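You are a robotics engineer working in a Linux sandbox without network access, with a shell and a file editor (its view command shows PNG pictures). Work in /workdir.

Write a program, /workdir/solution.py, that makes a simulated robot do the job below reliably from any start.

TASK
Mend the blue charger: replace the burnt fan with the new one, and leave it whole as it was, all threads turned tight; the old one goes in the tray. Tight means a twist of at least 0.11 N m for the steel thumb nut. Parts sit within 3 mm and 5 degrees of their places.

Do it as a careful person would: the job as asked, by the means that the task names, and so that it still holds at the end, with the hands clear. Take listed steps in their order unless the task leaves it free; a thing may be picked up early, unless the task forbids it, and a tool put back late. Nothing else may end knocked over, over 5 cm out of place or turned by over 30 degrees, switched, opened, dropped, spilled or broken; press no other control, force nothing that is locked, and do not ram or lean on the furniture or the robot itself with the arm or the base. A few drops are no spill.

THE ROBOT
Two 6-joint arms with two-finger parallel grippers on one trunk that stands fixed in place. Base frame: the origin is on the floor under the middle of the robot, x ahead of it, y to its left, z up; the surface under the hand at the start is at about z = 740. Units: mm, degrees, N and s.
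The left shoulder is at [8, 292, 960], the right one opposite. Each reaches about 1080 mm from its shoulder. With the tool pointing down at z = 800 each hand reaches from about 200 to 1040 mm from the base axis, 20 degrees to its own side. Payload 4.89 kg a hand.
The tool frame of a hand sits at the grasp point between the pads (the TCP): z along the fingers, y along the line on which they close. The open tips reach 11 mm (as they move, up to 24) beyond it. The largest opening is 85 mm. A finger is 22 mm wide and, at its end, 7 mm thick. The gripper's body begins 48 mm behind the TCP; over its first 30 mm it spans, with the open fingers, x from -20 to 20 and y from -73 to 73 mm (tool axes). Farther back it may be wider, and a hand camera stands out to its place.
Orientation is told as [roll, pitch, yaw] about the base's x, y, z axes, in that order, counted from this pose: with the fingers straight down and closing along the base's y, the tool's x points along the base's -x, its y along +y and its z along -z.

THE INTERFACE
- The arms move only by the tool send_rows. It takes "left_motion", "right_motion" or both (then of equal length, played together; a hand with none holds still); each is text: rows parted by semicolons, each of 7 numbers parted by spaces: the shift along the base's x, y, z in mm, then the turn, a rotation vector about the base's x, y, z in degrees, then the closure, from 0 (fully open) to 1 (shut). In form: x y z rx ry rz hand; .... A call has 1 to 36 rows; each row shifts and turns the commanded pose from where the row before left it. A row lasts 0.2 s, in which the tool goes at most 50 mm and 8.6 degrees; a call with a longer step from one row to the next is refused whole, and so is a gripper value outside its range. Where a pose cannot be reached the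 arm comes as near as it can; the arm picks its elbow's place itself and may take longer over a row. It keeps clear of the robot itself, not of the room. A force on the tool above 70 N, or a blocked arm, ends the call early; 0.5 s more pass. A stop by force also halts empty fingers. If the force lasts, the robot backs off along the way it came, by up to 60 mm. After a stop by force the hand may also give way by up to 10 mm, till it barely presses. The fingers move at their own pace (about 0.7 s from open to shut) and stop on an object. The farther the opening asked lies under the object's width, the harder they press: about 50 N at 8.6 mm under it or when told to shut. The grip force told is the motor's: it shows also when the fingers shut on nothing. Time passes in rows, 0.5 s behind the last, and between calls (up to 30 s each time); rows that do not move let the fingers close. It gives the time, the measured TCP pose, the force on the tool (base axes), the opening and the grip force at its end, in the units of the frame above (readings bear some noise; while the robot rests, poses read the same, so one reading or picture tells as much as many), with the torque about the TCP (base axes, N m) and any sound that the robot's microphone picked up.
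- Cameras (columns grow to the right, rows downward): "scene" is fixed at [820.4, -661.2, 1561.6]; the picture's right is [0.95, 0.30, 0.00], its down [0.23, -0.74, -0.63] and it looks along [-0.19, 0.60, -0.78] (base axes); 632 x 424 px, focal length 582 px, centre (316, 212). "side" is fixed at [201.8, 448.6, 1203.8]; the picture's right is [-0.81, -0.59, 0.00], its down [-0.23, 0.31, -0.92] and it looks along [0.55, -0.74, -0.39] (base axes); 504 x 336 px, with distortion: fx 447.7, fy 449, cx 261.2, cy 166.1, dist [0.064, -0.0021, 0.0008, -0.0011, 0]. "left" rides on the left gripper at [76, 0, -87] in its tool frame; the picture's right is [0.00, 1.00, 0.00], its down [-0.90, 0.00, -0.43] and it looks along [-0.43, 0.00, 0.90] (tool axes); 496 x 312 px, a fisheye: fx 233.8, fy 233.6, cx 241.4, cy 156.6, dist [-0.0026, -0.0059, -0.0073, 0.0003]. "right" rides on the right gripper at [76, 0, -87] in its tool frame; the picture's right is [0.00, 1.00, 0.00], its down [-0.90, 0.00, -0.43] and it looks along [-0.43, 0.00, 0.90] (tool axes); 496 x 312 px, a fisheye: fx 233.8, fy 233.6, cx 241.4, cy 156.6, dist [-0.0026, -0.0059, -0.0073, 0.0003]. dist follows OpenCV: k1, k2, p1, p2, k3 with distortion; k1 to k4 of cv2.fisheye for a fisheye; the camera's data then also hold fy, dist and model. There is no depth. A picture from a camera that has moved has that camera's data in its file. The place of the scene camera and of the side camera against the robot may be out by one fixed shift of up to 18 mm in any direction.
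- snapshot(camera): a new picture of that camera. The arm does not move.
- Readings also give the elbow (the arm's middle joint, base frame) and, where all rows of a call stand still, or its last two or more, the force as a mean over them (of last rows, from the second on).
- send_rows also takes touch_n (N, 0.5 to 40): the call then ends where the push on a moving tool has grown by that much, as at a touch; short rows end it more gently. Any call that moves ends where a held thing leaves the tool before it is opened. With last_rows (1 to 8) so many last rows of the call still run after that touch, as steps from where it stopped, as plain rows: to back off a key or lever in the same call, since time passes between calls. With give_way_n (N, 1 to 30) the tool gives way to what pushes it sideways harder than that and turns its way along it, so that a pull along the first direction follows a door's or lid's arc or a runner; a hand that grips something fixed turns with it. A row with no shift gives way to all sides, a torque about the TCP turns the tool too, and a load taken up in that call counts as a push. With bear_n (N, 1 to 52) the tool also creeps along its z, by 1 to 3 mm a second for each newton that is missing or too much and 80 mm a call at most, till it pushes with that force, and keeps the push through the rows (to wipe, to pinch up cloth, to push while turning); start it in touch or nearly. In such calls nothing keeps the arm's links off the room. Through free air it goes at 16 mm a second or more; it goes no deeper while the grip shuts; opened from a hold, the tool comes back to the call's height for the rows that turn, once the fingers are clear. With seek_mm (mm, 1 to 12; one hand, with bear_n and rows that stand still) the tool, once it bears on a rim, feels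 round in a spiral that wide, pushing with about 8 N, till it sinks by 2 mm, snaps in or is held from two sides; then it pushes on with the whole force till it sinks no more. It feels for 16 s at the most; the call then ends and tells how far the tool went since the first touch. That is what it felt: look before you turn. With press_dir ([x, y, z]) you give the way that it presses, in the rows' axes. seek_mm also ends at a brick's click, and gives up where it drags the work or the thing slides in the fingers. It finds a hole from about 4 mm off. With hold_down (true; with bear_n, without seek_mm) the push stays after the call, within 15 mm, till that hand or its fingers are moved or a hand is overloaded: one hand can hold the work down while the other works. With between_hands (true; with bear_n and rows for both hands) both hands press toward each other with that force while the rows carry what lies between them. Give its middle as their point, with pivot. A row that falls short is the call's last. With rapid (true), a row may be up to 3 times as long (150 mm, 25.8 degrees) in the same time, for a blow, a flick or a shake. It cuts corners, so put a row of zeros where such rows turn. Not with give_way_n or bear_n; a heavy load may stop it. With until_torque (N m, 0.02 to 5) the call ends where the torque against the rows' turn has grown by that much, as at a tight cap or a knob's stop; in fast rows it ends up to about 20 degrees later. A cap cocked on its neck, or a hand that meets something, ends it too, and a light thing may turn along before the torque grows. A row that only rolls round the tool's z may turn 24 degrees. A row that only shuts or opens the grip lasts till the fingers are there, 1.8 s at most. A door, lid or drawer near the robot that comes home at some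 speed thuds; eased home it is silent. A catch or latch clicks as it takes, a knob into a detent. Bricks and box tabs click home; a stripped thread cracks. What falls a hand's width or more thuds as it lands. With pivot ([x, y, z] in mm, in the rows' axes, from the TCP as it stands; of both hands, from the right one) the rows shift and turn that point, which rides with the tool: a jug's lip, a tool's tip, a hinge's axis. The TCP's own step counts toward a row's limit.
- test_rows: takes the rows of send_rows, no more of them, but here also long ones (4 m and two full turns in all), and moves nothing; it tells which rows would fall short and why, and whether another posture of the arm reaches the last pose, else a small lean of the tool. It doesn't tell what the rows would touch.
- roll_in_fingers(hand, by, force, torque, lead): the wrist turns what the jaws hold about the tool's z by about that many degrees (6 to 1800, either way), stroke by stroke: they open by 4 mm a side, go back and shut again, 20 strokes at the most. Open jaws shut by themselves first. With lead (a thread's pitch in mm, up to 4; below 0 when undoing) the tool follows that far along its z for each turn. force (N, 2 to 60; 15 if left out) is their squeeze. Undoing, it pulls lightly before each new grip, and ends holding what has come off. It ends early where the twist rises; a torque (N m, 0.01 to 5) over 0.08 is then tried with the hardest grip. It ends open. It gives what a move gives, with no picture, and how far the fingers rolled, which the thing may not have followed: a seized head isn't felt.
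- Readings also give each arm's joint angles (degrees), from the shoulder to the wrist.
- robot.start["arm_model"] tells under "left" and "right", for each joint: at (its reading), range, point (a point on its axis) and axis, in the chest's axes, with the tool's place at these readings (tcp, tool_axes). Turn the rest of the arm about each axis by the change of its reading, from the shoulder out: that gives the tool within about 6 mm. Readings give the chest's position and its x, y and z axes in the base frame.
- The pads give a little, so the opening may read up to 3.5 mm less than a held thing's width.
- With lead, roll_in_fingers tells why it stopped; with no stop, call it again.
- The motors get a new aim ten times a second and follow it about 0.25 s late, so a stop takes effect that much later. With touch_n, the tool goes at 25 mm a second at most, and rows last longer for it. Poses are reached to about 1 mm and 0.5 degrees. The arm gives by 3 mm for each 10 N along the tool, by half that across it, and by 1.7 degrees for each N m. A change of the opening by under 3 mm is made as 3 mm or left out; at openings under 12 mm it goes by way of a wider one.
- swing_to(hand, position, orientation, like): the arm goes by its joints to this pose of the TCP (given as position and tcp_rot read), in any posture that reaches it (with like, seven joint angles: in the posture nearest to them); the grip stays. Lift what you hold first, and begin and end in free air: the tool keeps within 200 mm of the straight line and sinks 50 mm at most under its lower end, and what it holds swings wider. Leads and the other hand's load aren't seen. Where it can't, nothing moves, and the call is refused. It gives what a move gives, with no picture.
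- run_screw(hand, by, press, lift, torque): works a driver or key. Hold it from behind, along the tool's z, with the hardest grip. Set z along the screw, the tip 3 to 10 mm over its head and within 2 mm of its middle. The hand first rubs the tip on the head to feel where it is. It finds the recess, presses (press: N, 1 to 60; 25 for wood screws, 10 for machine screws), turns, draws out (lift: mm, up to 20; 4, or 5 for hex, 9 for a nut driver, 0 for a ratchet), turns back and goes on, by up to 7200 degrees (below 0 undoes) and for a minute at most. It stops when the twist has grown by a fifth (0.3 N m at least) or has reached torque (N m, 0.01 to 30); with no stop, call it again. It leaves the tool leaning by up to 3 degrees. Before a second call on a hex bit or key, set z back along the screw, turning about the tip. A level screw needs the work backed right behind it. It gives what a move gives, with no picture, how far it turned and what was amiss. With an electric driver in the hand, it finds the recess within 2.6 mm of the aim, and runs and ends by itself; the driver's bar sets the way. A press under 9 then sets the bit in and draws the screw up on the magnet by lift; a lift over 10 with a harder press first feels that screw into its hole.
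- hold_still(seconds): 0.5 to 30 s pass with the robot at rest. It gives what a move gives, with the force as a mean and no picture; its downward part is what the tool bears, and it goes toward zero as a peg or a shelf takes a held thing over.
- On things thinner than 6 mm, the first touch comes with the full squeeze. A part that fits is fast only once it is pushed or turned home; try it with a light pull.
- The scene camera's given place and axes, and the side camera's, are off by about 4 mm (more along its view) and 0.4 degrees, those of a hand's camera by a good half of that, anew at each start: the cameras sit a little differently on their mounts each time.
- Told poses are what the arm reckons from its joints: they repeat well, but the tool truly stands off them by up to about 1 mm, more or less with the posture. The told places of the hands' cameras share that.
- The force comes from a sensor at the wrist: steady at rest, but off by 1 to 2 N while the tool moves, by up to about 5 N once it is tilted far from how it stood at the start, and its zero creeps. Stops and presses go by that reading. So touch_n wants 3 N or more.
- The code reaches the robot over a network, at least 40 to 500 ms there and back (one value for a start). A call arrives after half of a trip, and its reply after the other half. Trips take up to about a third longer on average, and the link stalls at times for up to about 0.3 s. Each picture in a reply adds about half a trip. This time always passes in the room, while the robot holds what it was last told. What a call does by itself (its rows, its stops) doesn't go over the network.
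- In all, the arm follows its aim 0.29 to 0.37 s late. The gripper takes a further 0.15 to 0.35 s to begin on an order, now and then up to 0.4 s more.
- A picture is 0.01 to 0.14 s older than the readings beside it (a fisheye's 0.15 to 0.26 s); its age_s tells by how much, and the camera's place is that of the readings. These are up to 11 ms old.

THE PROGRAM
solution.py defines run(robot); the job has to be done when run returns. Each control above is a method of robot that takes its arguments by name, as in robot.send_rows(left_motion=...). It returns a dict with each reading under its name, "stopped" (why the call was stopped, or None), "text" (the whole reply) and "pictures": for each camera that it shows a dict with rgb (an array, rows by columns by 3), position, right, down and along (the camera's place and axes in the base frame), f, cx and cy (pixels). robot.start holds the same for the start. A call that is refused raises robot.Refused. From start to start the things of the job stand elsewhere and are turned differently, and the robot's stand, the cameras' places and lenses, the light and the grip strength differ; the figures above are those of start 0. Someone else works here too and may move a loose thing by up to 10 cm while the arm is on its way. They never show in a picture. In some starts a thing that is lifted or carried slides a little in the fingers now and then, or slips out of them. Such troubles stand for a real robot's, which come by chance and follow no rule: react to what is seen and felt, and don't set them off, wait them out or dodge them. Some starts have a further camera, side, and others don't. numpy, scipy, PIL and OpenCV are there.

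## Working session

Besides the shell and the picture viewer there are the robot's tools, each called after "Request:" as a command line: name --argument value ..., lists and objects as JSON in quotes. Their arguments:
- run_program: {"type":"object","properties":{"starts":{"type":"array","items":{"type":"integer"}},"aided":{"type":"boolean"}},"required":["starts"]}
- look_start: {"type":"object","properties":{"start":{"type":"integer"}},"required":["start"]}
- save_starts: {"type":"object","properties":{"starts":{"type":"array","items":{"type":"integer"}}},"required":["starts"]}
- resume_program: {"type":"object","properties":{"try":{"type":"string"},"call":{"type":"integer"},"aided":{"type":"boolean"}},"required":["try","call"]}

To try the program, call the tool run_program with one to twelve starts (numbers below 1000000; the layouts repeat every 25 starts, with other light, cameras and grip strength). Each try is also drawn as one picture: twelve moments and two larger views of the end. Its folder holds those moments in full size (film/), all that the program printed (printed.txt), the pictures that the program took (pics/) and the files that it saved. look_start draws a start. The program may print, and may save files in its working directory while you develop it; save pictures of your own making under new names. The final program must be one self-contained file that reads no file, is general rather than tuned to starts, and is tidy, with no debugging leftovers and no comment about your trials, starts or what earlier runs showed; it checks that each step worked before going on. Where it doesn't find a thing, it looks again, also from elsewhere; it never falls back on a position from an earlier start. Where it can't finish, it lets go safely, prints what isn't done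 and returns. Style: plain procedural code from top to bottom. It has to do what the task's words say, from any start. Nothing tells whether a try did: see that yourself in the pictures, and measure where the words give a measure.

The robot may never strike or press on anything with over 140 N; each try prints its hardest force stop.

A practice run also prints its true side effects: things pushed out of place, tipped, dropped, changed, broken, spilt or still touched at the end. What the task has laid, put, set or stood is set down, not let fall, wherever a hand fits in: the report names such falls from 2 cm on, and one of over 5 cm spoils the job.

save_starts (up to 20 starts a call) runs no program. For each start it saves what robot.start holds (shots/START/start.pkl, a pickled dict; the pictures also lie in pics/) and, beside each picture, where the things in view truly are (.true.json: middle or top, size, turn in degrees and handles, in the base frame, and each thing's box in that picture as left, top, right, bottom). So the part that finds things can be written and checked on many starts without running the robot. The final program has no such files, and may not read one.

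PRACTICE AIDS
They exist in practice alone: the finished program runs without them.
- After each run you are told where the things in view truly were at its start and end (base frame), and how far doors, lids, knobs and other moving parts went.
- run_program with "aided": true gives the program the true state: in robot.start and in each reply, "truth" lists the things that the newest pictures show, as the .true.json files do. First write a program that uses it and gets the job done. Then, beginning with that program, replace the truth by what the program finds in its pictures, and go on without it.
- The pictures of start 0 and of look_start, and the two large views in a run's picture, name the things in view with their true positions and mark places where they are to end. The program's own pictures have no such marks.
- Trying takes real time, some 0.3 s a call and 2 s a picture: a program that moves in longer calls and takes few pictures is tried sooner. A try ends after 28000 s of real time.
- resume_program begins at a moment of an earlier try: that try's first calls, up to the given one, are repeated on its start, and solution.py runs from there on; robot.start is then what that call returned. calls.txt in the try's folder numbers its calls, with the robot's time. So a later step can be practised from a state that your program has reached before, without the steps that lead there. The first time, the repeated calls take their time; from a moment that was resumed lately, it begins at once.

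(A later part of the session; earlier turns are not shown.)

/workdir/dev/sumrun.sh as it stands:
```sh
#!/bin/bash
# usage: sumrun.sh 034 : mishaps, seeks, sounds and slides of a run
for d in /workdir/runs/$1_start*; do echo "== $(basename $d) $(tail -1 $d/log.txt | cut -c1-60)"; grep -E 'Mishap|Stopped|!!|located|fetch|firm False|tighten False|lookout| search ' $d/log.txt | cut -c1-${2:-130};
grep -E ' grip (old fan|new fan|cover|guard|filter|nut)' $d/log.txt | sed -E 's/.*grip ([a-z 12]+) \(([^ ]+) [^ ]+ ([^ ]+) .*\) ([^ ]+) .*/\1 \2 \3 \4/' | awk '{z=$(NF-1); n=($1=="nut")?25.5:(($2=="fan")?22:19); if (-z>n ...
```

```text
truly, at the start (base frame, mm): blue charger middle [639.0, -22.0, 795.0], turned -95.0 degrees; new fan middle [762.0, -203.0, 754.0], turned 7.0 degrees; white dust filter middle [639.0, -22.0, 828.0], turned -95.0 degrees; grey finger guard middle [639.0, -22.0, 837.0], turned -95.0 degrees; steel thumb nut middle [617.0, 5.0, 848.0], turned -95.0 degrees; steel thumb nut middle [662.0, -49.0, 848.0], turned -95.0 degrees; burnt fan middle [639.0, -26.0, 810.0], turned -95.0 degrees; tray top [709.0, 140.0, 746.0], turned -90.0 degrees; silver finned converter middle [694.0, 261.0, 752.0], turned 3.0 degrees; brown return box right side middle [676.0, 350.0, 741.0], turned to 0.0 degrees (shut 90.0, open 0.0); brown return box right front ear middle [606.0, 350.0, 741.0], turned to -0.0 degrees (shut 90.0, open 0.0); brown return box right back ear middle [743.0, 350.0, 741.0], turned to 0.0 degrees (shut 90.0, open 0.0); brown return box middle [676.0, 450.0, 741.0], turned -90.0 degrees; brown return box right lid wing middle [809.0, 360.0, 741.0], turned to 0.0 degrees (shut 90.0, open 0.0); brown return box front wall middle [607.0, 450.0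, 741.0], turned to -0.0 degrees (shut 90.0, open 0.0); tray middle [709.0, 140.0, 754.0], turned -90.0 degrees
truly, at the end (base frame, mm): blue charger middle [639.0, -22.0, 795.0], turned -95.0 degrees; new fan middle [638.0, -26.0, 810.0], turned -95.0 degrees; white dust filter middle [639.0, -22.0, 828.0], turned -95.0 degrees; grey finger guard middle [639.0, -22.0, 837.0], turned -95.0 degrees; steel thumb nut middle [608.0, -414.0, 747.0], turned 162.0 degrees; steel thumb nut middle [750.0, -100.0, 749.0], turned 30.0 degrees; burnt fan middle [710.0, 140.0, 758.0], turned -90.0 degrees; tray top [709.0, 140.0, 746.0], turned -90.0 degrees; tray middle [709.0, 140.0, 754.0], turned -90.0 degrees; silver finned converter middle [694.0, 261.0, 752.0], turned 3.0 degrees; brown return box inner wall middle [563.0, 450.0, 741.0], turned to 0.0 degrees (shut 90.0, open 0.0); brown return box right front ear middle [606.0, 350.0, 741.0], turned to -0.0 degrees (shut 90.0, open 0.0); brown return box wall top middle [585.0, 450.0, 741.0], turned to -0.0 degrees (shut 90.0, open 0.0); brown return box front wall middle [607.0, 450.0, 741.0], turned to -0.0 degrees (shut 90.0, open 0.0); brown return box left front ear middle [606.0, 551.0, 741.0], turned to -0.0 degrees (shut 90.0, open 0.0); brown return box right side middle [676.0, 350.0, 741.0], turned to 0.0 degrees (shut 90.0, open 0.0)
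truly, parts that move: brown return box right side turns from 90 (shut) to 0 (open) degrees: 0 at the start, 0 to 0 on the way, 0 at the end; brown return box right front ear turns from 90 (shut) to 0 (open) degrees: -0 at the start, -0 to -0 on the way, -0 at the end; brown return box right back ear turns from 90 (shut) to 0 (open) degrees: 0 at the start, 0 to 0 on the way, 0 at the end; brown return box right lid wing turns from 90 (shut) to 0 (open) degrees: 0 at the start, 0 to 0 on the way, 0 at the end; brown return box front wall turns from 90 (shut) to 0 (open) degrees: -0 at the start, -0 to -0 on the way, -0 at the end; brown return box inner wall turns from 90 (shut) to 0 (open) degrees: 0 at the start, 0 to 0 on the way, 0 at the end; brown return box wall top turns from 90 (shut) to 0 (open) degrees: -0 at the start, -0 to -0 on the way, -0 at the end; brown return box left front ear turns from 90 (shut) to 0 (open) degrees: -0 at the start, -0 to -0 on the way, -0 at the end
Mishap: the nut 1 has moved.
Mishap: the nut 1 slipped out of the fingers.
Stopped: the nut 1 is not to be found. Not done: screw the first nut tight, screw the second nut tight.

start 320: the program ran to its end; ended at 865 s after 389 calls; force stops 0; side effects: none; picture: runs/038_start320/film.png
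truly, at the start (base frame, mm): blue charger middle [835.0, -43.0, 795.0], turned -92.0 degrees; new fan middle [621.0, -45.0, 754.0], turned -52.0 degrees; white dust filter middle [835.0, -43.0, 828.0], turned -92.0 degrees; grey finger guard middle [835.0, -43.0, 837.0], turned -92.0 degrees; steel thumb nut middle [811.0, -17.0, 848.0], turned -92.0 degrees; steel thumb nut middle [859.0, -69.0, 848.0], turned -92.0 degrees; burnt fan middle [835.0, -47.0, 810.0], turned -92.0 degrees; tray top [710.0, 140.0, 746.0], turned -90.0 degrees; silver finned converter middle [694.0, 260.0, 752.0], turned 3.0 degrees; tray middle [710.0, 140.0, 754.0], turned -90.0 degrees; brown return box right front ear middle [607.0, 350.0, 741.0], turned to -0.0 degrees (shut 90.0, open 0.0); brown return box right side middle [676.0, 349.0, 741.0], turned to 0.0 degrees (shut 90.0, open 0.0); brown return box right back ear middle [743.0, 350.0, 741.0], turned to 0.0 degrees (shut 90.0, open 0.0); brown return box inner wall middle [563.0, 450.0, 741.0], turned to 0.0 degrees (shut 90.0, open 0.0); brown return box wall top middle [585.0, 450.0, 741.0], turned to -0.0 degrees (shut 90.0, open 0.0); brown return box front wall middle [608.0, 450.0, 741.0], turned to -0.0 degrees (shut 90.0, open 0.0)
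truly, at the end (base frame, mm): blue charger middle [835.0, -43.0, 795.0], turned -92.0 degrees; new fan middle [835.0, -47.0, 810.0], turned -92.0 degrees; white dust filter middle [835.0, -42.0, 828.0], turned -92.0 degrees; grey finger guard middle [835.0, -42.0, 837.0], turned -92.0 degrees; steel thumb nut middle [810.0, -17.0, 848.0], turned -2.0 degrees; steel thumb nut middle [859.0, -68.0, 848.0], turned -11.0 degrees; burnt fan middle [709.0, 140.0, 758.0], turned -90.0 degrees; tray top [710.0, 140.0, 746.0], turned -90.0 degrees; tray middle [710.0, 140.0, 754.0], turned -90.0 degrees; silver finned converter middle [694.0, 260.0, 752.0], turned 3.0 degrees; brown return box inner wall middle [563.0, 450.0, 741.0], turned to 0.0 degrees (shut 90.0, open 0.0); brown return box right side middle [676.0, 349.0, 741.0], turned to 0.0 degrees (shut 90.0, open 0.0); brown return box right back ear middle [743.0, 350.0, 741.0], turned to 0.0 degrees (shut 90.0, open 0.0); brown return box wall top middle [585.0, 450.0, 741.0], turned to -0.0 degrees (shut 90.0, open 0.0); brown return box front wall middle [608.0, 450.0, 741.0], turned to -0.0 degrees (shut 90.0, open 0.0); brown return box right front ear middle [607.0, 350.0, 741.0], turned to -0.0 degrees (shut 90.0, open 0.0)
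truly, parts that move: brown return box right front ear turns from 90 (shut) to 0 (open) degrees: -0 at the start, -0 to -0 on the way, -0 at the end; brown return box right side turns from 90 (shut) to 0 (open) degrees: 0 at the start, 0 to 0 on the way, 0 at the end; brown return box right back ear turns from 90 (shut) to 0 (open) degrees: 0 at the start, 0 to 0 on the way, 0 at the end; brown return box inner wall turns from 90 (shut) to 0 (open) degrees: 0 at the start, 0 to 0 on the way, 0 at the end; brown return box wall top turns from 90 (shut) to 0 (open) degrees: -0 at the start, -0 to -0 on the way, -0 at the end; brown return box front wall turns from 90 (shut) to 0 (open) degrees: -0 at the start, -0 to -0 on the way, -0 at the end; brown return box left front ear turns from 90 (shut) to 0 (open) degrees: -0 at the start, -0 to -0 on the way, -0 at the end; brown return box left side turns from 90 (shut) to 0 (open) degrees: 0 at the start, 0 to 0 on the way, 0 at the end
Done: the new fan is in, both nuts are tight and the burnt fan is in the tray.

start 321: the program ran to its end; ended at 498 s after 166 calls; force stops 0; side effects: none; picture: runs/038_start321/film.png
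truly, at the start (base frame, mm): blue charger middle [743.0, -95.0, 795.0], turned -134.0 degrees; new fan middle [735.0, -262.0, 754.0], turned 131.0 degrees; white dust filter middle [743.0, -95.0, 828.0], turned -134.0 degrees; grey finger guard middle [743.0, -95.0, 837.0], turned -134.0 degrees; steel thumb nut middle [742.0, -59.0, 848.0], turned -134.0 degrees; steel thumb nut middle [743.0, -130.0, 848.0], turned -134.0 degrees; burnt fan middle [740.0, -98.0, 810.0], turned -134.0 degrees; tray top [709.0, 90.0, 746.0], turned -90.0 degrees; brown return box right front ear middle [606.0, 300.0, 741.0], turned to -0.0 degrees (shut 90.0, open 0.0); silver finned converter middle [694.0, 211.0, 752.0], turned 3.0 degrees; brown return box right side middle [676.0, 300.0, 741.0], turned to 0.0 degrees (shut 90.0, open 0.0); tray middle [709.0, 90.0, 754.0], turned -90.0 degrees; brown return box inner wall middle [563.0, 400.0, 741.0], turned to 0.0 degrees (shut 90.0, open 0.0); brown return box wall top middle [585.0, 400.0, 741.0], turned to -0.0 degrees (shut 90.0, open 0.0); brown return box front wall middle [607.0, 400.0, 741.0], turned to -0.0 degrees (shut 90.0, open 0.0); brown return box right back ear middle [743.0, 300.0, 741.0], turned to 0.0 degrees (shut 90.0, open 0.0)
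truly, at the end (base frame, mm): blue charger middle [743.0, -95.0, 795.0], turned -134.0 degrees; new fan middle [735.0, -262.0, 754.0], turned 131.0 degrees; white dust filter middle [743.0, -95.0, 828.0], turned -134.0 degrees; grey finger guard middle [743.0, -95.0, 837.0], turned -134.0 degrees; steel thumb nut middle [831.0, 44.0, 749.0], turned -27.0 degrees; steel thumb nut middle [743.0, -130.0, 848.0], turned -134.0 degrees; burnt fan middle [739.0, -98.0, 810.0], turned -134.0 degrees; tray top [709.0, 90.0, 746.0], turned -90.0 degrees; tray middle [709.0, 90.0, 754.0], turned -90.0 degrees; fan leaflet middle [1037.0, -97.0, 874.0], turned -86.0 degrees; silver finned converter middle [694.0, 211.0, 752.0], turned 3.0 degrees; brown return box inner wall middle [563.0, 400.0, 741.0], turned to 0.0 degrees (shut 90.0, open 0.0); brown return box wall top middle [585.0, 400.0, 741.0], turned to -0.0 degrees (shut 90.0, open 0.0); brown return box left front ear middle [606.0, 501.0, 741.0], turned to -0.0 degrees (shut 90.0, open 0.0); brown return box right lid wing middle [809.0, 310.0, 741.0], turned to 0.0 degrees (shut 90.0, open 0.0); brown return box right back ear middle [743.0, 300.0, 741.0], turned to 0.0 degrees (shut 90.0, open 0.0)
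truly, parts that move: brown return box right front ear turns from 90 (shut) to 0 (open) degrees: -0 at the start, -0 to -0 on the way, -0 at the end; brown return box right side turns from 90 (shut) to 0 (open) degrees: 0 at the start, 0 to 0 on the way, 0 at the end; brown return box inner wall turns from 90 (shut) to 0 (open) degrees: 0 at the start, 0 to 0 on the way, 0 at the end; brown return box wall top turns from 90 (shut) to 0 (open) degrees: -0 at the start, -0 to -0 on the way, -0 at the end; brown return box front wall turns from 90 (shut) to 0 (open) degrees: -0 at the start, -0 to -0 on the way, -0 at the end; brown return box right back ear turns from 90 (shut) to 0 (open) degrees: 0 at the start, 0 to 0 on the way, 0 at the end; brown return box left front ear turns from 90 (shut) to 0 (open) degrees: -0 at the start, -0 to -0 on the way, -0 at the end; brown return box left side turns from 90 (shut) to 0 (open) degrees: 0 at the start, 0 to 0 on the way, 0 at the end
Mishap: the nut 1 did not come to stand.
Mishap: the nut 1 did not come to stand.
Mishap: the nut 1 did not come to stand.
Mishap: the nut 1 did not come to stand.
Mishap: the nut 1 did not come to stand.
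Mishap: the nut 1 did not come to stand.
Mishap: the nut 1 did not come to stand.
Mishap: the nut 1 did not come to stand.
Mishap: the nut 1 did not come to stand.
Mishap: the nut 1 did not come to stand.
Mishap: the nut 1 did not come to stand.
Mishap: the nut 1 did not come to stand.
Mishap: the nut 1 did not come to stand.
Mishap: the nut 1 did not come to stand.
Mishap: the nut 1 did not come to stand.
Mishap: the nut 1 did not come to stand.
Stopped: too much went wrong. Not done: put the burnt fan in the tray, fit the new fan, put the filter back, put the guard back, screw the first nut tight, screw the second nut tight.

start 322: the program ran to its end; ended at 819 s after 404 calls; force stops 0; side effects: none; picture: runs/038_start322/film.png
truly, at the start (base frame, mm): blue charger middle [644.0, -126.0, 795.0], turned -94.0 degrees; new fan middle [774.0, -151.0, 754.0], turned 99.0 degrees; white dust filter middle [644.0, -126.0, 828.0], turned -94.0 degrees; grey finger guard middle [644.0, -126.0, 837.0], turned -94.0 degrees; steel thumb nut middle [620.0, -99.0, 848.0], turned -94.0 degrees; steel thumb nut middle [667.0, -152.0, 848.0], turned -94.0 degrees; burnt fan middle [643.0, -130.0, 810.0], turned -94.0 degrees; tray top [630.0, 99.0, 746.0], turned -101.0 degrees; tray middle [630.0, 99.0, 754.0], turned -101.0 degrees; three-legged ferrite core middle [705.0, -655.0, 769.0], turned -87.0 degrees; silver finned converter middle [694.0, 311.0, 752.0], turned 3.0 degrees
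truly, at the end (base frame, mm): blue charger middle [643.0, -126.0, 795.0], turned -94.0 degrees; new fan middle [643.0, -130.0, 810.0], turned -94.0 degrees; white dust filter middle [643.0, -125.0, 828.0], turned -93.0 degrees; grey finger guard middle [643.0, -125.0, 837.0], turned -93.0 degrees; steel thumb nut middle [620.0, -99.0, 848.0], turned 176.0 degrees; steel thumb nut middle [667.0, -152.0, 848.0], turned 161.0 degrees; burnt fan middle [629.0, 100.0, 758.0], turned -101.0 degrees; tray top [630.0, 99.0, 746.0], turned -101.0 degrees; tray middle [630.0, 99.0, 754.0], turned -101.0 degrees; brown return box inner wall middle [563.0, 500.0, 741.0], turned to 0.0 degrees (shut 90.0, open 0.0); silver finned converter middle [694.0, 311.0, 752.0], turned 3.0 degrees; brown return box wall top middle [585.0, 500.0, 741.0], turned to -0.0 degrees (shut 90.0, open 0.0); brown return box front wall middle [607.0, 500.0, 741.0], turned to -0.0 degrees (shut 90.0, open 0.0); brown return box right front ear middle [606.0, 400.0, 741.0], turned to -0.0 degrees (shut 90.0, open 0.0); brown return box left front ear middle [606.0, 601.0, 741.0], turned to -0.0 degrees (shut 90.0, open 0.0); fan leaflet middle [983.0, 47.0, 874.0], turned -87.0 degrees
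truly, parts that move: brown return box inner wall turns from 90 (shut) to 0 (open) degrees: 0 at the start, 0 to 0 on the way, 0 at the end; brown return box wall top turns from 90 (shut) to 0 (open) degrees: -0 at the start, -0 to -0 on the way, -0 at the end; brown return box front wall turns from 90 (shut) to 0 (open) degrees: -0 at the start, -0 to -0 on the way, -0 at the end; brown return box right front ear turns from 90 (shut) to 0 (open) degrees: -0 at the start, -0 to -0 on the way, -0 at the end; brown return box left front ear turns from 90 (shut) to 0 (open) degrees: -0 at the start, -0 to -0 on the way, -0 at the end; brown return box right side turns from 90 (shut) to 0 (open) degrees: 0 at the start, 0 to 0 on the way, 0 at the end; brown return box right back ear turns from 90 (shut) to 0 (open) degrees: 0 at the start, 0 to 0 on the way, 0 at the end; brown return box right lid wing turns from 90 (shut) to 0 (open) degrees: 0 at the start, 0 to 0 on the way, 0 at the end
Done: the new fan is in, both nuts are tight and the burnt fan is in the tray.

start 323: the program ran to its end; ended at 807 s after 396 calls; force stops 0; side effects: none; picture: runs/038_start323/film.png
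truly, at the start (base frame, mm): blue charger middle [668.0, -177.0, 795.0], turned -77.0 degrees; new fan middle [795.0, -285.0, 754.0], turned -6.0 degrees; white dust filter middle [668.0, -177.0, 828.0], turned -77.0 degrees; grey finger guard middle [668.0, -177.0, 837.0], turned -77.0 degrees; steel thumb nut middle [638.0, -158.0, 848.0], turned -77.0 degrees; steel thumb nut middle [698.0, -196.0, 848.0], turned -77.0 degrees; burnt fan middle [669.0, -181.0, 810.0], turned -77.0 degrees; tray top [710.0, 40.0, 746.0], turned -90.0 degrees; brown return box right front ear middle [607.0, 250.0, 741.0], turned to -0.0 degrees (shut 90.0, open 0.0); silver finned converter middle [694.0, 160.0, 752.0], turned 3.0 degrees; brown return box right side middle [676.0, 249.0, 741.0], turned to 0.0 degrees (shut 90.0, open 0.0); tray middle [710.0, 40.0, 754.0], turned -90.0 degrees; brown return box inner wall middle [563.0, 350.0, 741.0], turned to 0.0 degrees (shut 90.0, open 0.0); brown return box wall top middle [585.0, 350.0, 741.0], turned to -0.0 degrees (shut 90.0, open 0.0); brown return box front wall middle [608.0, 350.0, 741.0], turned to -0.0 degrees (shut 90.0, open 0.0); brown return box right back ear middle [743.0, 250.0, 741.0], turned to 0.0 degrees (shut 90.0, open 0.0)
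truly, at the end (base frame, mm): blue charger middle [667.0, -177.0, 795.0], turned -77.0 degrees; new fan middle [668.0, -182.0, 810.0], turned -77.0 degrees; white dust filter middle [667.0, -178.0, 828.0], turned -77.0 degrees; grey finger guard middle [667.0, -178.0, 837.0], turned -77.0 degrees; steel thumb nut middle [637.0, -159.0, 848.0], turned 19.0 degrees; steel thumb nut middle [697.0, -196.0, 848.0], turned -166.0 degrees; burnt fan middle [710.0, 40.0, 758.0], turned -90.0 degrees; tray top [710.0, 40.0, 746.0], turned -90.0 degrees; tray middle [710.0, 40.0, 754.0], turned -90.0 degrees; silver finned converter middle [694.0, 160.0, 752.0], turned 3.0 degrees; brown return box right side middle [676.0, 249.0, 741.0], turned to 0.0 degrees (shut 90.0, open 0.0); brown return box right back ear middle [743.0, 250.0, 741.0], turned to 0.0 degrees (shut 90.0, open 0.0); brown return box left front ear middle [607.0, 450.0, 741.0], turned to -0.0 degrees (shut 90.0, open 0.0); fan leaflet middle [1029.0, -126.0, 874.0], turned -96.0 degrees; brown return box right front ear middle [607.0, 250.0, 741.0], turned to -0.0 degrees (shut 90.0, open 0.0); brown return box inner wall middle [563.0, 350.0, 741.0], turned to 0.0 degrees (shut 90.0, open 0.0)
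truly, parts that move: brown return box right front ear turns from 90 (shut) to 0 (open) degrees: -0 at the start, -0 to -0 on the way, -0 at the end; brown return box right side turns from 90 (shut) to 0 (open) degrees: 0 at the start, 0 to 0 on the way, 0 at the end; brown return box inner wall turns from 90 (shut) to 0 (open) degrees: 0 at the start, 0 to 0 on the way, 0 at the end; brown return box wall top turns from 90 (shut) to 0 (open) degrees: -0 at the start, -0 to -0 on the way, -0 at the end; brown return box front wall turns from 90 (shut) to 0 (open) degrees: -0 at the start, -0 to -0 on the way, -0 at the end; brown return box right back ear turns from 90 (shut) to 0 (open) degrees: 0 at the start, 0 to 0 on the way, 0 at the end; brown return box left front ear turns from 90 (shut) to 0 (open) degrees: -0 at the start, -0 to -0 on the way, -0 at the end; brown return box left side turns from 90 (shut) to 0 (open) degrees: 0 at the start, 0 to 0 on the way, 0 at the end
Done: the new fan is in, both nuts are tight and the burnt fan is in the tray.

start 324: the program ran to its end; ended at 842 s after 395 calls; force stops 0; side effects: none; picture: runs/038_start324/film.png
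truly, at the start (base frame, mm): blue charger middle [713.0, -154.0, 795.0], turned -104.0 degrees; new fan middle [618.0, -315.0, 754.0], turned 159.0 degrees; white dust filter middle [713.0, -154.0, 828.0], turned -104.0 degrees; grey finger guard middle [713.0, -154.0, 837.0], turned -104.0 degrees; steel thumb nut middle [695.0, -124.0, 848.0], turned -104.0 degrees; steel thumb nut middle [731.0, -184.0, 848.0], turned -104.0 degrees; burnt fan middle [712.0, -158.0, 810.0], turned -104.0 degrees; tray top [875.0, -174.0, 746.0], turned 161.0 degrees; silver finned converter middle [744.0, 160.0, 752.0], turned 3.0 degrees; brown return box right front ear middle [657.0, 250.0, 741.0], turned to -0.0 degrees (shut 90.0, open 0.0); brown return box right side middle [726.0, 249.0, 741.0], turned to 0.0 degrees (shut 90.0, open 0.0); brown return box right back ear middle [793.0, 250.0, 741.0], turned to 0.0 degrees (shut 90.0, open 0.0); brown return box inner wall middle [613.0, 350.0, 741.0], turned to 0.0 degrees (shut 90.0, open 0.0); brown return box wall top middle [635.0, 350.0, 741.0], turned to -0.0 degrees (shut 90.0, open 0.0); brown return box front wall middle [658.0, 350.0, 741.0], turned to -0.0 degrees (shut 90.0, open 0.0); brown return box middle [726.0, 350.0, 741.0], turned -90.0 degrees
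truly, at the end (base frame, mm): blue charger middle [711.0, -158.0, 795.0], turned -107.0 degrees; new fan middle [710.0, -162.0, 810.0], turned -107.0 degrees; white dust filter middle [711.0, -157.0, 828.0], turned -107.0 degrees; grey finger guard middle [711.0, -157.0, 837.0], turned -107.0 degrees; steel thumb nut middle [694.0, -127.0, 848.0], turned -101.0 degrees; steel thumb nut middle [728.0, -189.0, 848.0], turned 165.0 degrees; burnt fan middle [875.0, -175.0, 758.0], turned 161.0 degrees; tray top [875.0, -174.0, 746.0], turned 161.0 degrees; tray middle [875.0, -174.0, 754.0], turned 161.0 degrees; fan leaflet middle [1090.0, -149.0, 874.0], turned -84.0 degrees; brown return box inner wall middle [613.0, 350.0, 741.0], turned to 0.0 degrees (shut 90.0, open 0.0); brown return box left front ear middle [657.0, 450.0, 741.0], turned to -0.0 degrees (shut 90.0, open 0.0); brown return box wall top middle [635.0, 350.0, 741.0], turned to -0.0 degrees (shut 90.0, open 0.0); brown return box front wall middle [658.0, 350.0, 741.0], turned to -0.0 degrees (shut 90.0, open 0.0); brown return box left side middle [726.0, 451.0, 741.0], turned to 0.0 degrees (shut 90.0, open 0.0)
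truly, parts that move: brown return box right front ear turns from 90 (shut) to 0 (open) degrees: -0 at the start, -0 to -0 on the way, -0 at the end; brown return box right side turns from 90 (shut) to 0 (open) degrees: 0 at the start, 0 to 0 on the way, 0 at the end; brown return box right back ear turns from 90 (shut) to 0 (open) degrees: 0 at the start, 0 to 0 on the way, 0 at the end; brown return box inner wall turns from 90 (shut) to 0 (open) degrees: 0 at the start, 0 to 0 on the way, 0 at the end; brown return box wall top turns from 90 (shut) to 0 (open) degrees: -0 at the start, -0 to -0 on the way, -0 at the end; brown return box front wall turns from 90 (shut) to 0 (open) degrees: -0 at the start, -0 to -0 on the way, -0 at the end; brown return box left front ear turns from 90 (shut) to 0 (open) degrees: -0 at the start, -0 to -0 on the way, -0 at the end; brown return box left side turns from 90 (shut) to 0 (open) degrees: 0 at the start, 0 to 0 on the way, 0 at the end
Done: the new fan is in, both nuts are tight and the burnt fan is in the tray.

start 325: the program ran to its end; ended at 819 s after 429 calls; force stops 0; side effects: none; picture: runs/038_start325/film.png
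truly, at the start (base frame, mm): blue charger middle [622.0, -146.0, 795.0], turned -86.0 degrees; new fan middle [823.0, -61.0, 754.0], turned -100.0 degrees; white dust filter middle [622.0, -146.0, 828.0], turned -86.0 degrees; grey finger guard middle [622.0, -146.0, 837.0], turned -86.0 degrees; steel thumb nut middle [595.0, -123.0, 848.0], turned -86.0 degrees; steel thumb nut middle [648.0, -169.0, 848.0], turned -86.0 degrees; burnt fan middle [622.0, -150.0, 810.0], turned -86.0 degrees; tray top [710.0, 40.0, 746.0], turned -90.0 degrees; silver finned converter middle [694.0, 160.0, 752.0], turned 3.0 degrees; tray middle [710.0, 40.0, 754.0], turned -90.0 degrees; brown return box right front ear middle [607.0, 250.0, 741.0], turned to -0.0 degrees (shut 90.0, open 0.0); brown return box right side middle [676.0, 249.0, 741.0], turned to 0.0 degrees (shut 90.0, open 0.0); brown return box right back ear middle [743.0, 250.0, 741.0], turned to 0.0 degrees (shut 90.0, open 0.0)
truly, at the end (base frame, mm): blue charger middle [622.0, -145.0, 795.0], turned -86.0 degrees; new fan middle [622.0, -149.0, 810.0], turned -86.0 degrees; white dust filter middle [622.0, -144.0, 828.0], turned -86.0 degrees; grey finger guard middle [622.0, -144.0, 837.0], turned -86.0 degrees; steel thumb nut middle [595.0, -122.0, 848.0], turned -133.0 degrees; steel thumb nut middle [648.0, -168.0, 848.0], turned 174.0 degrees; burnt fan middle [709.0, 39.0, 758.0], turned -90.0 degrees; tray top [710.0, 40.0, 746.0], turned -90.0 degrees; tray middle [710.0, 40.0, 754.0], turned -90.0 degrees; silver finned converter middle [694.0, 160.0, 752.0], turned 3.0 degrees; brown return box right side middle [676.0, 249.0, 741.0], turned to 0.0 degrees (shut 90.0, open 0.0); brown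 return box right back ear middle [743.0, 250.0, 741.0], turned to 0.0 degrees (shut 90.0, open 0.0); fan leaflet middle [1015.0, -146.0, 874.0], turned -93.0 degrees; brown return box left front ear middle [607.0, 450.0, 741.0], turned to -0.0 degrees (shut 90.0, open 0.0); brown return box right front ear middle [607.0, 250.0, 741.0], turned to -0.0 degrees (shut 90.0, open 0.0); brown return box inner wall middle [563.0, 350.0, 741.0], turned to 0.0 degrees (shut 90.0, open 0.0)
truly, parts that move: brown return box right front ear turns from 90 (shut) to 0 (open) degrees: -0 at the start, -0 to -0 on the way, -0 at the end; brown return box right side turns from 90 (shut) to 0 (open) degrees: 0 at the start, 0 to 0 on the way, 0 at the end; brown return box right back ear turns from 90 (shut) to 0 (open) degrees: 0 at the start, 0 to 0 on the way, 0 at the end; brown return box left front ear turns from 90 (shut) to 0 (open) degrees: -0 at the start, -0 to -0 on the way, -0 at the end; brown return box inner wall turns from 90 (shut) to 0 (open) degrees: 0 at the start, 0 to 0 on the way, 0 at the end; brown return box wall top turns from 90 (shut) to 0 (open) degrees: -0 at the start, -0 to -0 on the way, -0 at the end; brown return box front wall turns from 90 (shut) to 0 (open) degrees: -0 at the start, -0 to -0 on the way, -0 at the end; brown return box left side turns from 90 (shut) to 0 (open) degrees: 0 at the start, 0 to 0 on the way, 0 at the end
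Done: the new fan is in, both nuts are tight and the burnt fan is in the tray.

start 328: the program ran to its end; ended at 843 s after 384 calls; force stops 0; side effects: none; picture: runs/038_start328/film.png
truly, at the start (base frame, mm): blue charger middle [738.0, -36.0, 795.0], turned -63.0 degrees; new fan middle [802.0, -218.0, 754.0], turned -68.0 degrees; white dust filter middle [738.0, -36.0, 828.0], turned -63.0 degrees; grey finger guard middle [738.0, -36.0, 837.0], turned -63.0 degrees; steel thumb nut middle [704.0, -25.0, 848.0], turned -63.0 degrees; steel thumb nut middle [771.0, -47.0, 848.0], turned -63.0 degrees; burnt fan middle [740.0, -40.0, 810.0], turned -63.0 degrees; tray top [810.0, 140.0, 746.0], turned -90.0 degrees; brown return box right front ear middle [707.0, 350.0, 741.0], turned to -0.0 degrees (shut 90.0, open 0.0); brown return box inner wall middle [663.0, 450.0, 741.0], turned to 0.0 degrees (shut 90.0, open 0.0); brown return box wall top middle [685.0, 450.0, 741.0], turned to -0.0 degrees (shut 90.0, open 0.0); brown return box front wall middle [708.0, 450.0, 741.0], turned to -0.0 degrees (shut 90.0, open 0.0); silver finned converter middle [794.0, 260.0, 752.0], turned 3.0 degrees; brown return box right side middle [776.0, 349.0, 741.0], turned to 0.0 degrees (shut 90.0, open 0.0); brown return box middle [776.0, 450.0, 741.0], turned -90.0 degrees; tray middle [810.0, 140.0, 754.0], turned -90.0 degrees
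truly, at the end (base frame, mm): blue charger middle [738.0, -36.0, 795.0], turned -63.0 degrees; new fan middle [741.0, -40.0, 810.0], turned -64.0 degrees; white dust filter middle [739.0, -37.0, 828.0], turned -62.0 degrees; grey finger guard middle [739.0, -37.0, 837.0], turned -62.0 degrees; steel thumb nut middle [705.0, -25.0, 848.0], turned 90.0 degrees; steel thumb nut middle [772.0, -48.0, 848.0], turned -158.0 degrees; burnt fan middle [808.0, 139.0, 758.0], turned -90.0 degrees; tray top [809.0, 140.0, 746.0], turned -90.0 degrees; tray middle [809.0, 140.0, 754.0], turned -90.0 degrees; silver finned converter middle [794.0, 260.0, 752.0], turned 3.0 degrees; fan leaflet middle [1086.0, -28.0, 874.0], turned -105.0 degrees; brown return box right side middle [776.0, 349.0, 741.0], turned to 0.0 degrees (shut 90.0, open 0.0); brown return box right back ear middle [843.0, 350.0, 741.0], turned to 0.0 degrees (shut 90.0, open 0.0); brown return box right front ear middle [707.0, 350.0, 741.0], turned to -0.0 degrees (shut 90.0, open 0.0); brown return box right lid wing middle [909.0, 360.0, 741.0], turned to 0.0 degrees (shut 90.0, open 0.0); brown return box inner wall middle [663.0, 450.0, 741.0], turned to 0.0 degrees (shut 90.0, open 0.0)
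truly, parts that move: brown return box right front ear turns from 90 (shut) to 0 (open) degrees: -0 at the start, -0 to -0 on the way, -0 at the end; brown return box inner wall turns from 90 (shut) to 0 (open) degrees: 0 at the start, 0 to 0 on the way, 0 at the end; brown return box wall top turns from 90 (shut) to 0 (open) degrees: -0 at the start, -0 to -0 on the way, -0 at the end; brown return box front wall turns from 90 (shut) to 0 (open) degrees: -0 at the start, -0 to -0 on the way, -0 at the end; brown return box right side turns from 90 (shut) to 0 (open) degrees: 0 at the start, 0 to 0 on the way, 0 at the end; brown return box left front ear turns from 90 (shut) to 0 (open) degrees: -0 at the start, -0 to -0 on the way, -0 at the end; brown return box right back ear turns from 90 (shut) to 0 (open) degrees: 0 at the start, 0 to 0 on the way, 0 at the end; brown return box right lid wing turns from 90 (shut) to 0 (open) degrees: 0 at the start, 0 to 0 on the way, 0 at the end
Mishap: the new fan has moved.
Done: the new fan is in, both nuts are tight and the burnt fan is in the tray.

start 331: the program ran to its end; ended at 731 s after 386 calls; force stops 0; side effects: none; picture: runs/038_start331/film.png
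truly, at the start (base frame, mm): blue charger middle [723.0, -79.0, 795.0], turned -124.0 degrees; new fan middle [900.0, -73.0, 754.0], turned 110.0 degrees; white dust filter middle [723.0, -79.0, 828.0], turned -124.0 degrees; grey finger guard middle [723.0, -79.0, 837.0], turned -124.0 degrees; steel thumb nut middle [717.0, -45.0, 848.0], turned -124.0 degrees; steel thumb nut middle [730.0, -114.0, 848.0], turned -124.0 degrees; burnt fan middle [721.0, -83.0, 810.0], turned -124.0 degrees; tray top [810.0, 90.0, 746.0], turned -90.0 degrees; brown return box right front ear middle [707.0, 300.0, 741.0], turned to -0.0 degrees (shut 90.0, open 0.0); silver finned converter middle [794.0, 210.0, 752.0], turned 3.0 degrees; tray middle [810.0, 90.0, 754.0], turned -90.0 degrees; brown return box inner wall middle [663.0, 400.0, 741.0], turned to 0.0 degrees (shut 90.0, open 0.0); brown return box right side middle [776.0, 299.0, 741.0], turned to 0.0 degrees (shut 90.0, open 0.0); brown return box wall top middle [685.0, 400.0, 741.0], turned to -0.0 degrees (shut 90.0, open 0.0); brown return box front wall middle [708.0, 400.0, 741.0], turned to -0.0 degrees (shut 90.0, open 0.0); brown return box right back ear middle [843.0, 300.0, 741.0], turned to 0.0 degrees (shut 90.0, open 0.0)
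truly, at the end (base frame, mm): blue charger middle [723.0, -79.0, 795.0], turned -125.0 degrees; new fan middle [721.0, -82.0, 810.0], turned -125.0 degrees; white dust filter middle [724.0, -78.0, 828.0], turned -125.0 degrees; grey finger guard middle [724.0, -78.0, 837.0], turned -125.0 degrees; steel thumb nut middle [717.0, -44.0, 848.0], turned -2.0 degrees; steel thumb nut middle [729.0, -113.0, 848.0], turned 146.0 degrees; burnt fan middle [809.0, 90.0, 758.0], turned -90.0 degrees; tray top [809.0, 90.0, 746.0], turned -90.0 degrees; tray middle [809.0, 90.0, 754.0], turned -90.0 degrees; silver finned converter middle [794.0, 210.0, 752.0], turned 3.0 degrees; fan leaflet middle [1061.0, -88.0, 874.0], turned -88.0 degrees; brown return box right side middle [776.0, 299.0, 741.0], turned to 0.0 degrees (shut 90.0, open 0.0); brown return box right back ear middle [843.0, 300.0, 741.0], turned to 0.0 degrees (shut 90.0, open 0.0); brown return box right front ear middle [707.0, 300.0, 741.0], turned to -0.0 degrees (shut 90.0, open 0.0); brown return box right lid wing middle [909.0, 310.0, 741.0], turned to 0.0 degrees (shut 90.0, open 0.0); brown return box inner wall middle [663.0, 400.0, 741.0], turned to 0.0 degrees (shut 90.0, open 0.0)
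truly, parts that move: brown return box right front ear turns from 90 (shut) to 0 (open) degrees: -0 at the start, -0 to -0 on the way, -0 at the end; brown return box inner wall turns from 90 (shut) to 0 (open) degrees: 0 at the start, 0 to 0 on the way, 0 at the end; brown return box right side turns from 90 (shut) to 0 (open) degrees: 0 at the start, 0 to 0 on the way, 0 at the end; brown return box wall top turns from 90 (shut) to 0 (open) degrees: -0 at the start, -0 to -0 on the way, -0 at the end; brown return box front wall turns from 90 (shut) to 0 (open) degrees: -0 at the start, -0 to -0 on the way, -0 at the end; brown return box right back ear turns from 90 (shut) to 0 (open) degrees: 0 at the start, 0 to 0 on the way, 0 at the end; brown return box left front ear turns from 90 (shut) to 0 (open) degrees: -0 at the start, -0 to -0 on the way, -0 at the end; brown return box right lid wing turns from 90 (shut) to 0 (open) degrees: 0 at the start, 0 to 0 on the way, 0 at the end
Done: the new fan is in, both nuts are tight and the burnt fan is in the tray.
```

```bash
cd /workdir/dev; ls; wc -l p*.py; ./sumrun.sh 038
```

```text
b_mend.py
b_old.py
base.py
big.pkl
c1.py
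cal.pkl
crop.py
e1.py
e10.py
e11.py
e2.py
e3.py
e4.py
e5.py
e6.py
e7.py
e8.py
e9.py
harness.py
lib.py
look.py
mk.sh
mkres.py
mount0.npy
old1
old2
p1_head.py
p2_motion.py
p3_vision.py
p4_find.py
p4b_stray.py
p5_job.py
pr.sh
show.py
sumrun.sh
t1.py
t10.py
t11.py
t12.py
t13.py
t14.py
t15.py
t16.py
t17.py
t18.py
t19.py
t2.py
t20.py
t21.py
t22.py
t3.py
t30.py
t31.py
t32.py
t33.py
t34.py
t35.py
t36.py
t37.py
t38.py
t39.py
t4.py
t40.py
t41.py
t42.py
t43.py
t44.py
t45.py
t46.py
t47.py
t48.py
t49.py
t5.py
t6.py
t7.py
t8.py
t9.py
  162 p1_head.py
  157 p2_motion.py
  271 p3_vision.py
  322 p4_find.py
  110 p4b_stray.py
  569 p5_job.py
 1591 total
== 038_start316  887s c387 p53 PRINT Done: the new fan is in, both nuts are 
 535s c233 p39 !! None stopped in row 2 (right hand): it sank and bears again, or is held from two sides; the commanded pose is no
== 038_start317  715s c370 p53 PRINT Done: the new fan is in, both nuts are 
== 038_start318  968s c514 p88 PRINT Done: the new fan is in, both nuts are 
 432s c212 p37 PRINT Mishap: the fingers met something beside the cover.
 472s c241 p47 located guard (670.3 -240.5 752.0 | -145.7) 0.20
 472s c241 p47 fetch guard (670.3 -240.6 771.4 | 34.3) 0.20 (0.0 0.0 -19.4 | -180.0) (0, 0.0) 20.98 7.32
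 548s c285 p57 located guard (670.1 -369.2 741.9 | -157.8) 3.64 filter (670.4 -240.4 741.9 | -146.0) 0.76
 576s c308 p66 located filter (670.2 -240.7 741.7 | -145.5) 1.00
slid[old fan 0.0 -31.2 1.53] slid[old fan -0.0 -31.2 1.50] slid[new fan -0.6 -26.3 0.00] slid[guard -0.8 -23.9 0.00] 
== 038_start319 1934s c1021 p363 PRINT Stopped: the nut 1 is not to be found
 558s c232 p41 PRINT Mishap: the nut 1 has moved.
 606s c257 p50 nut search (590.0 -232.5 742.0 | 0.0) 0.76
 638s c276 p58 located nut 1 (595.1 -224.8 750.0 | 144.0) 90.00
 638s c276 p58 fetch nut 1 (585.0 -238.7 768.5 | 54.0) 20.00 (9.8 0.0 -23.2 | 90.0) (0, 62.0) 7.10 104.87
 684s c293 p58 !! None stopped in row 17 (right hand): the held thing left the tool; the commanded pose is now the measured one [5
 684s c293 p58 PRINT Mishap: the nut 1 slipped out of the fingers.
 727s c318 p67 nut search (505.0 145.0 742.0 | 0.0) 0.44
 760s c337 p75 located
 794s c356 p83 nut search (507.5 -105.0 742.0 | 0.0) 0.34
 825s c375 p91 located
 857s c394 p99 nut search (510.0 -225.0 742.0 | 0.0) 0.44
 889s c413 p107 located
 921s c432 p115 nut search (510.0 135.0 742.0 | 0.0) 0.43
 954s c451 p123 located
 987s c470 p131 nut search (517.5 -177.5 742.0 | 0.0) 0.50
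1020s c489 p139 located
1052s c508 p147 nut search (515.0 -80.0 742.0 | 0.0) 0.45
1085s c527 p155 located
1117s c546 p163 nut search (512.5 -137.5 742.0 | 0.0) 0.47
1150s c565 p171 located
1183s c584 p179 nut search (517.5 -90.0 742.0 | 0.0) 0.47
1216s c603 p187 located
1249s c622 p195 nut search (517.5 117.5 742.0 | 0.0) 0.50
1282s c641 p203 located
1315s c660 p211 nut search (510.0 137.5 742.0 | 0.0) 0.42
1348s c679 p219 located
1380s c698 p227 nut search (507.5 -170.0 742.0 | 0.0) 0.42
1411s c717 p235 located
1444s c736 p243 nut search (510.0 -115.0 742.0 | 0.0) 0.35
1476s c755 p251 located
1509s c774 p259 nut search (517.5 -220.0 742.0 | 0.0) 0.51
1542s c793 p267 located
1575s c812 p275 nut search (512.5 -197.5 742.0 | 0.0) 0.40
1607s c831 p283 located
1640s c850 p291 nut search (512.5 40.0 742.0 | 0.0) 0.40
1672s c869 p299 located
1706s c888 p307 nut search (517.5 -155.0 742.0 | 0.0) 0.45
1739s c907 p315 located
1772s c926 p323 nut search (517.5 125.0 742.0 | 0.0) 0.51
1805s c945 p331 located
1838s c964 p339 nut search (507.5 -67.5 742.0 | 0.0) 0.31
1870s c983 p347 located
1902s c1002 p355 nut search (507.5 117.5 742.0 | 0.0) 0.32
1934s c1021 p363 located
1934s c1021 p363 PRINT Stopped: the nut 1 is not to be found. Not done: screw the first nut tight, screw the second nut tight.
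== 038_start320  860s c387 p53 PRINT Done: the new fan is in, both nuts are 
== 038_start321  493s c163 p14 down nut 1 False (829.9 40.1 728.3 | 152.3) 7
 144s c68 p14 PRINT Mishap: the nut 1 did not come to stand.
 166s c74 p14 PRINT Mishap: the nut 1 did not come to stand.
 187s c80 p14 PRINT Mishap: the nut 1 did not come to stand.
 209s c86 p14 PRINT Mishap: the nut 1 did not come to stand.
 231s c92 p14 PRINT Mishap: the nut 1 did not come to stand.
 253s c98 p14 PRINT Mishap: the nut 1 did not come to stand.
 275s c104 p14 PRINT Mishap: the nut 1 did not come to stand.
 300s c110 p14 PRINT Mishap: the nut 1 did not come to stand.
 321s c116 p14 PRINT Mishap: the nut 1 did not come to stand.
 344s c122 p14 PRINT Mishap: the nut 1 did not come to stand.
 365s c128 p14 PRINT Mishap: the nut 1 did not come to stand.
 387s c134 p14 PRINT Mishap: the nut 1 did not come to stand.
 408s c140 p14 PRINT Mishap: the nut 1 did not come to stand.
 431s c146 p14 PRINT Mishap: the nut 1 did not come to stand.
 454s c152 p14 PRINT Mishap: the nut 1 did not come to stand.
 476s c158 p14 PRINT Mishap: the nut 1 did not come to stand.
 476s c158 p14 PRINT Stopped: too much went wrong. Not done: put the burnt fan in the tray, fit the new fan, put the filter back, 
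slid[nut 1 -0.0 -36.1 0.00] 
== 038_start322  815s c402 p53 PRINT Done: the new fan is in, both nuts are 
 518s c260 p44 !! None stopped in row 2 (right hand): it sank and bears again, or is held from two sides; the commanded pose is no
 753s c368 p49 tighten False 99.90
 761s c372 p49 firm False 15.60
 774s c376 p49 tighten False 100.10
 783s c380 p49 firm False 16.20
== 038_start323  803s c394 p53 PRINT Done: the new fan is in, both nuts are 
 668s c330 p48 !! None stopped in row 2 (right hand): it sank and bears again, or is held from two sides; the commanded pose is no
== 038_start324  838s c393 p53 PRINT Done: the new fan is in, both nuts are 
== 038_start325  816s c427 p53 PRINT Done: the new fan is in, both nuts are 
 631s c337 p48 !! None stopped in row 2 (right hand): it sank and bears again, or is held from two sides; the commanded pose is no
 712s c374 p49 tighten False 99.70
 719s c378 p49 firm False 15.90
 731s c382 p49 tighten False 100.00
 740s c388 p49 firm False 15.80
 757s c396 p49 tighten False 100.10
 764s c400 p49 firm False 16.10
 776s c404 p49 tighten False 99.90
 783s c408 p49 firm False 16.20
 797s c412 p49 tighten False 99.90
slid[new fan -0.1 -27.5 1.59] 
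== 038_start328  839s c382 p58 PRINT Done: the new fan is in, both nuts are 
 406s c175 p32 PRINT Mishap: the new fan has moved.
 425s c185 p34 search new fan (742.5 -217.5 742.0 | 0.0) 0.69
== 038_start331  728s c384 p52 PRINT Done: the new fan is in, both nuts are 
```

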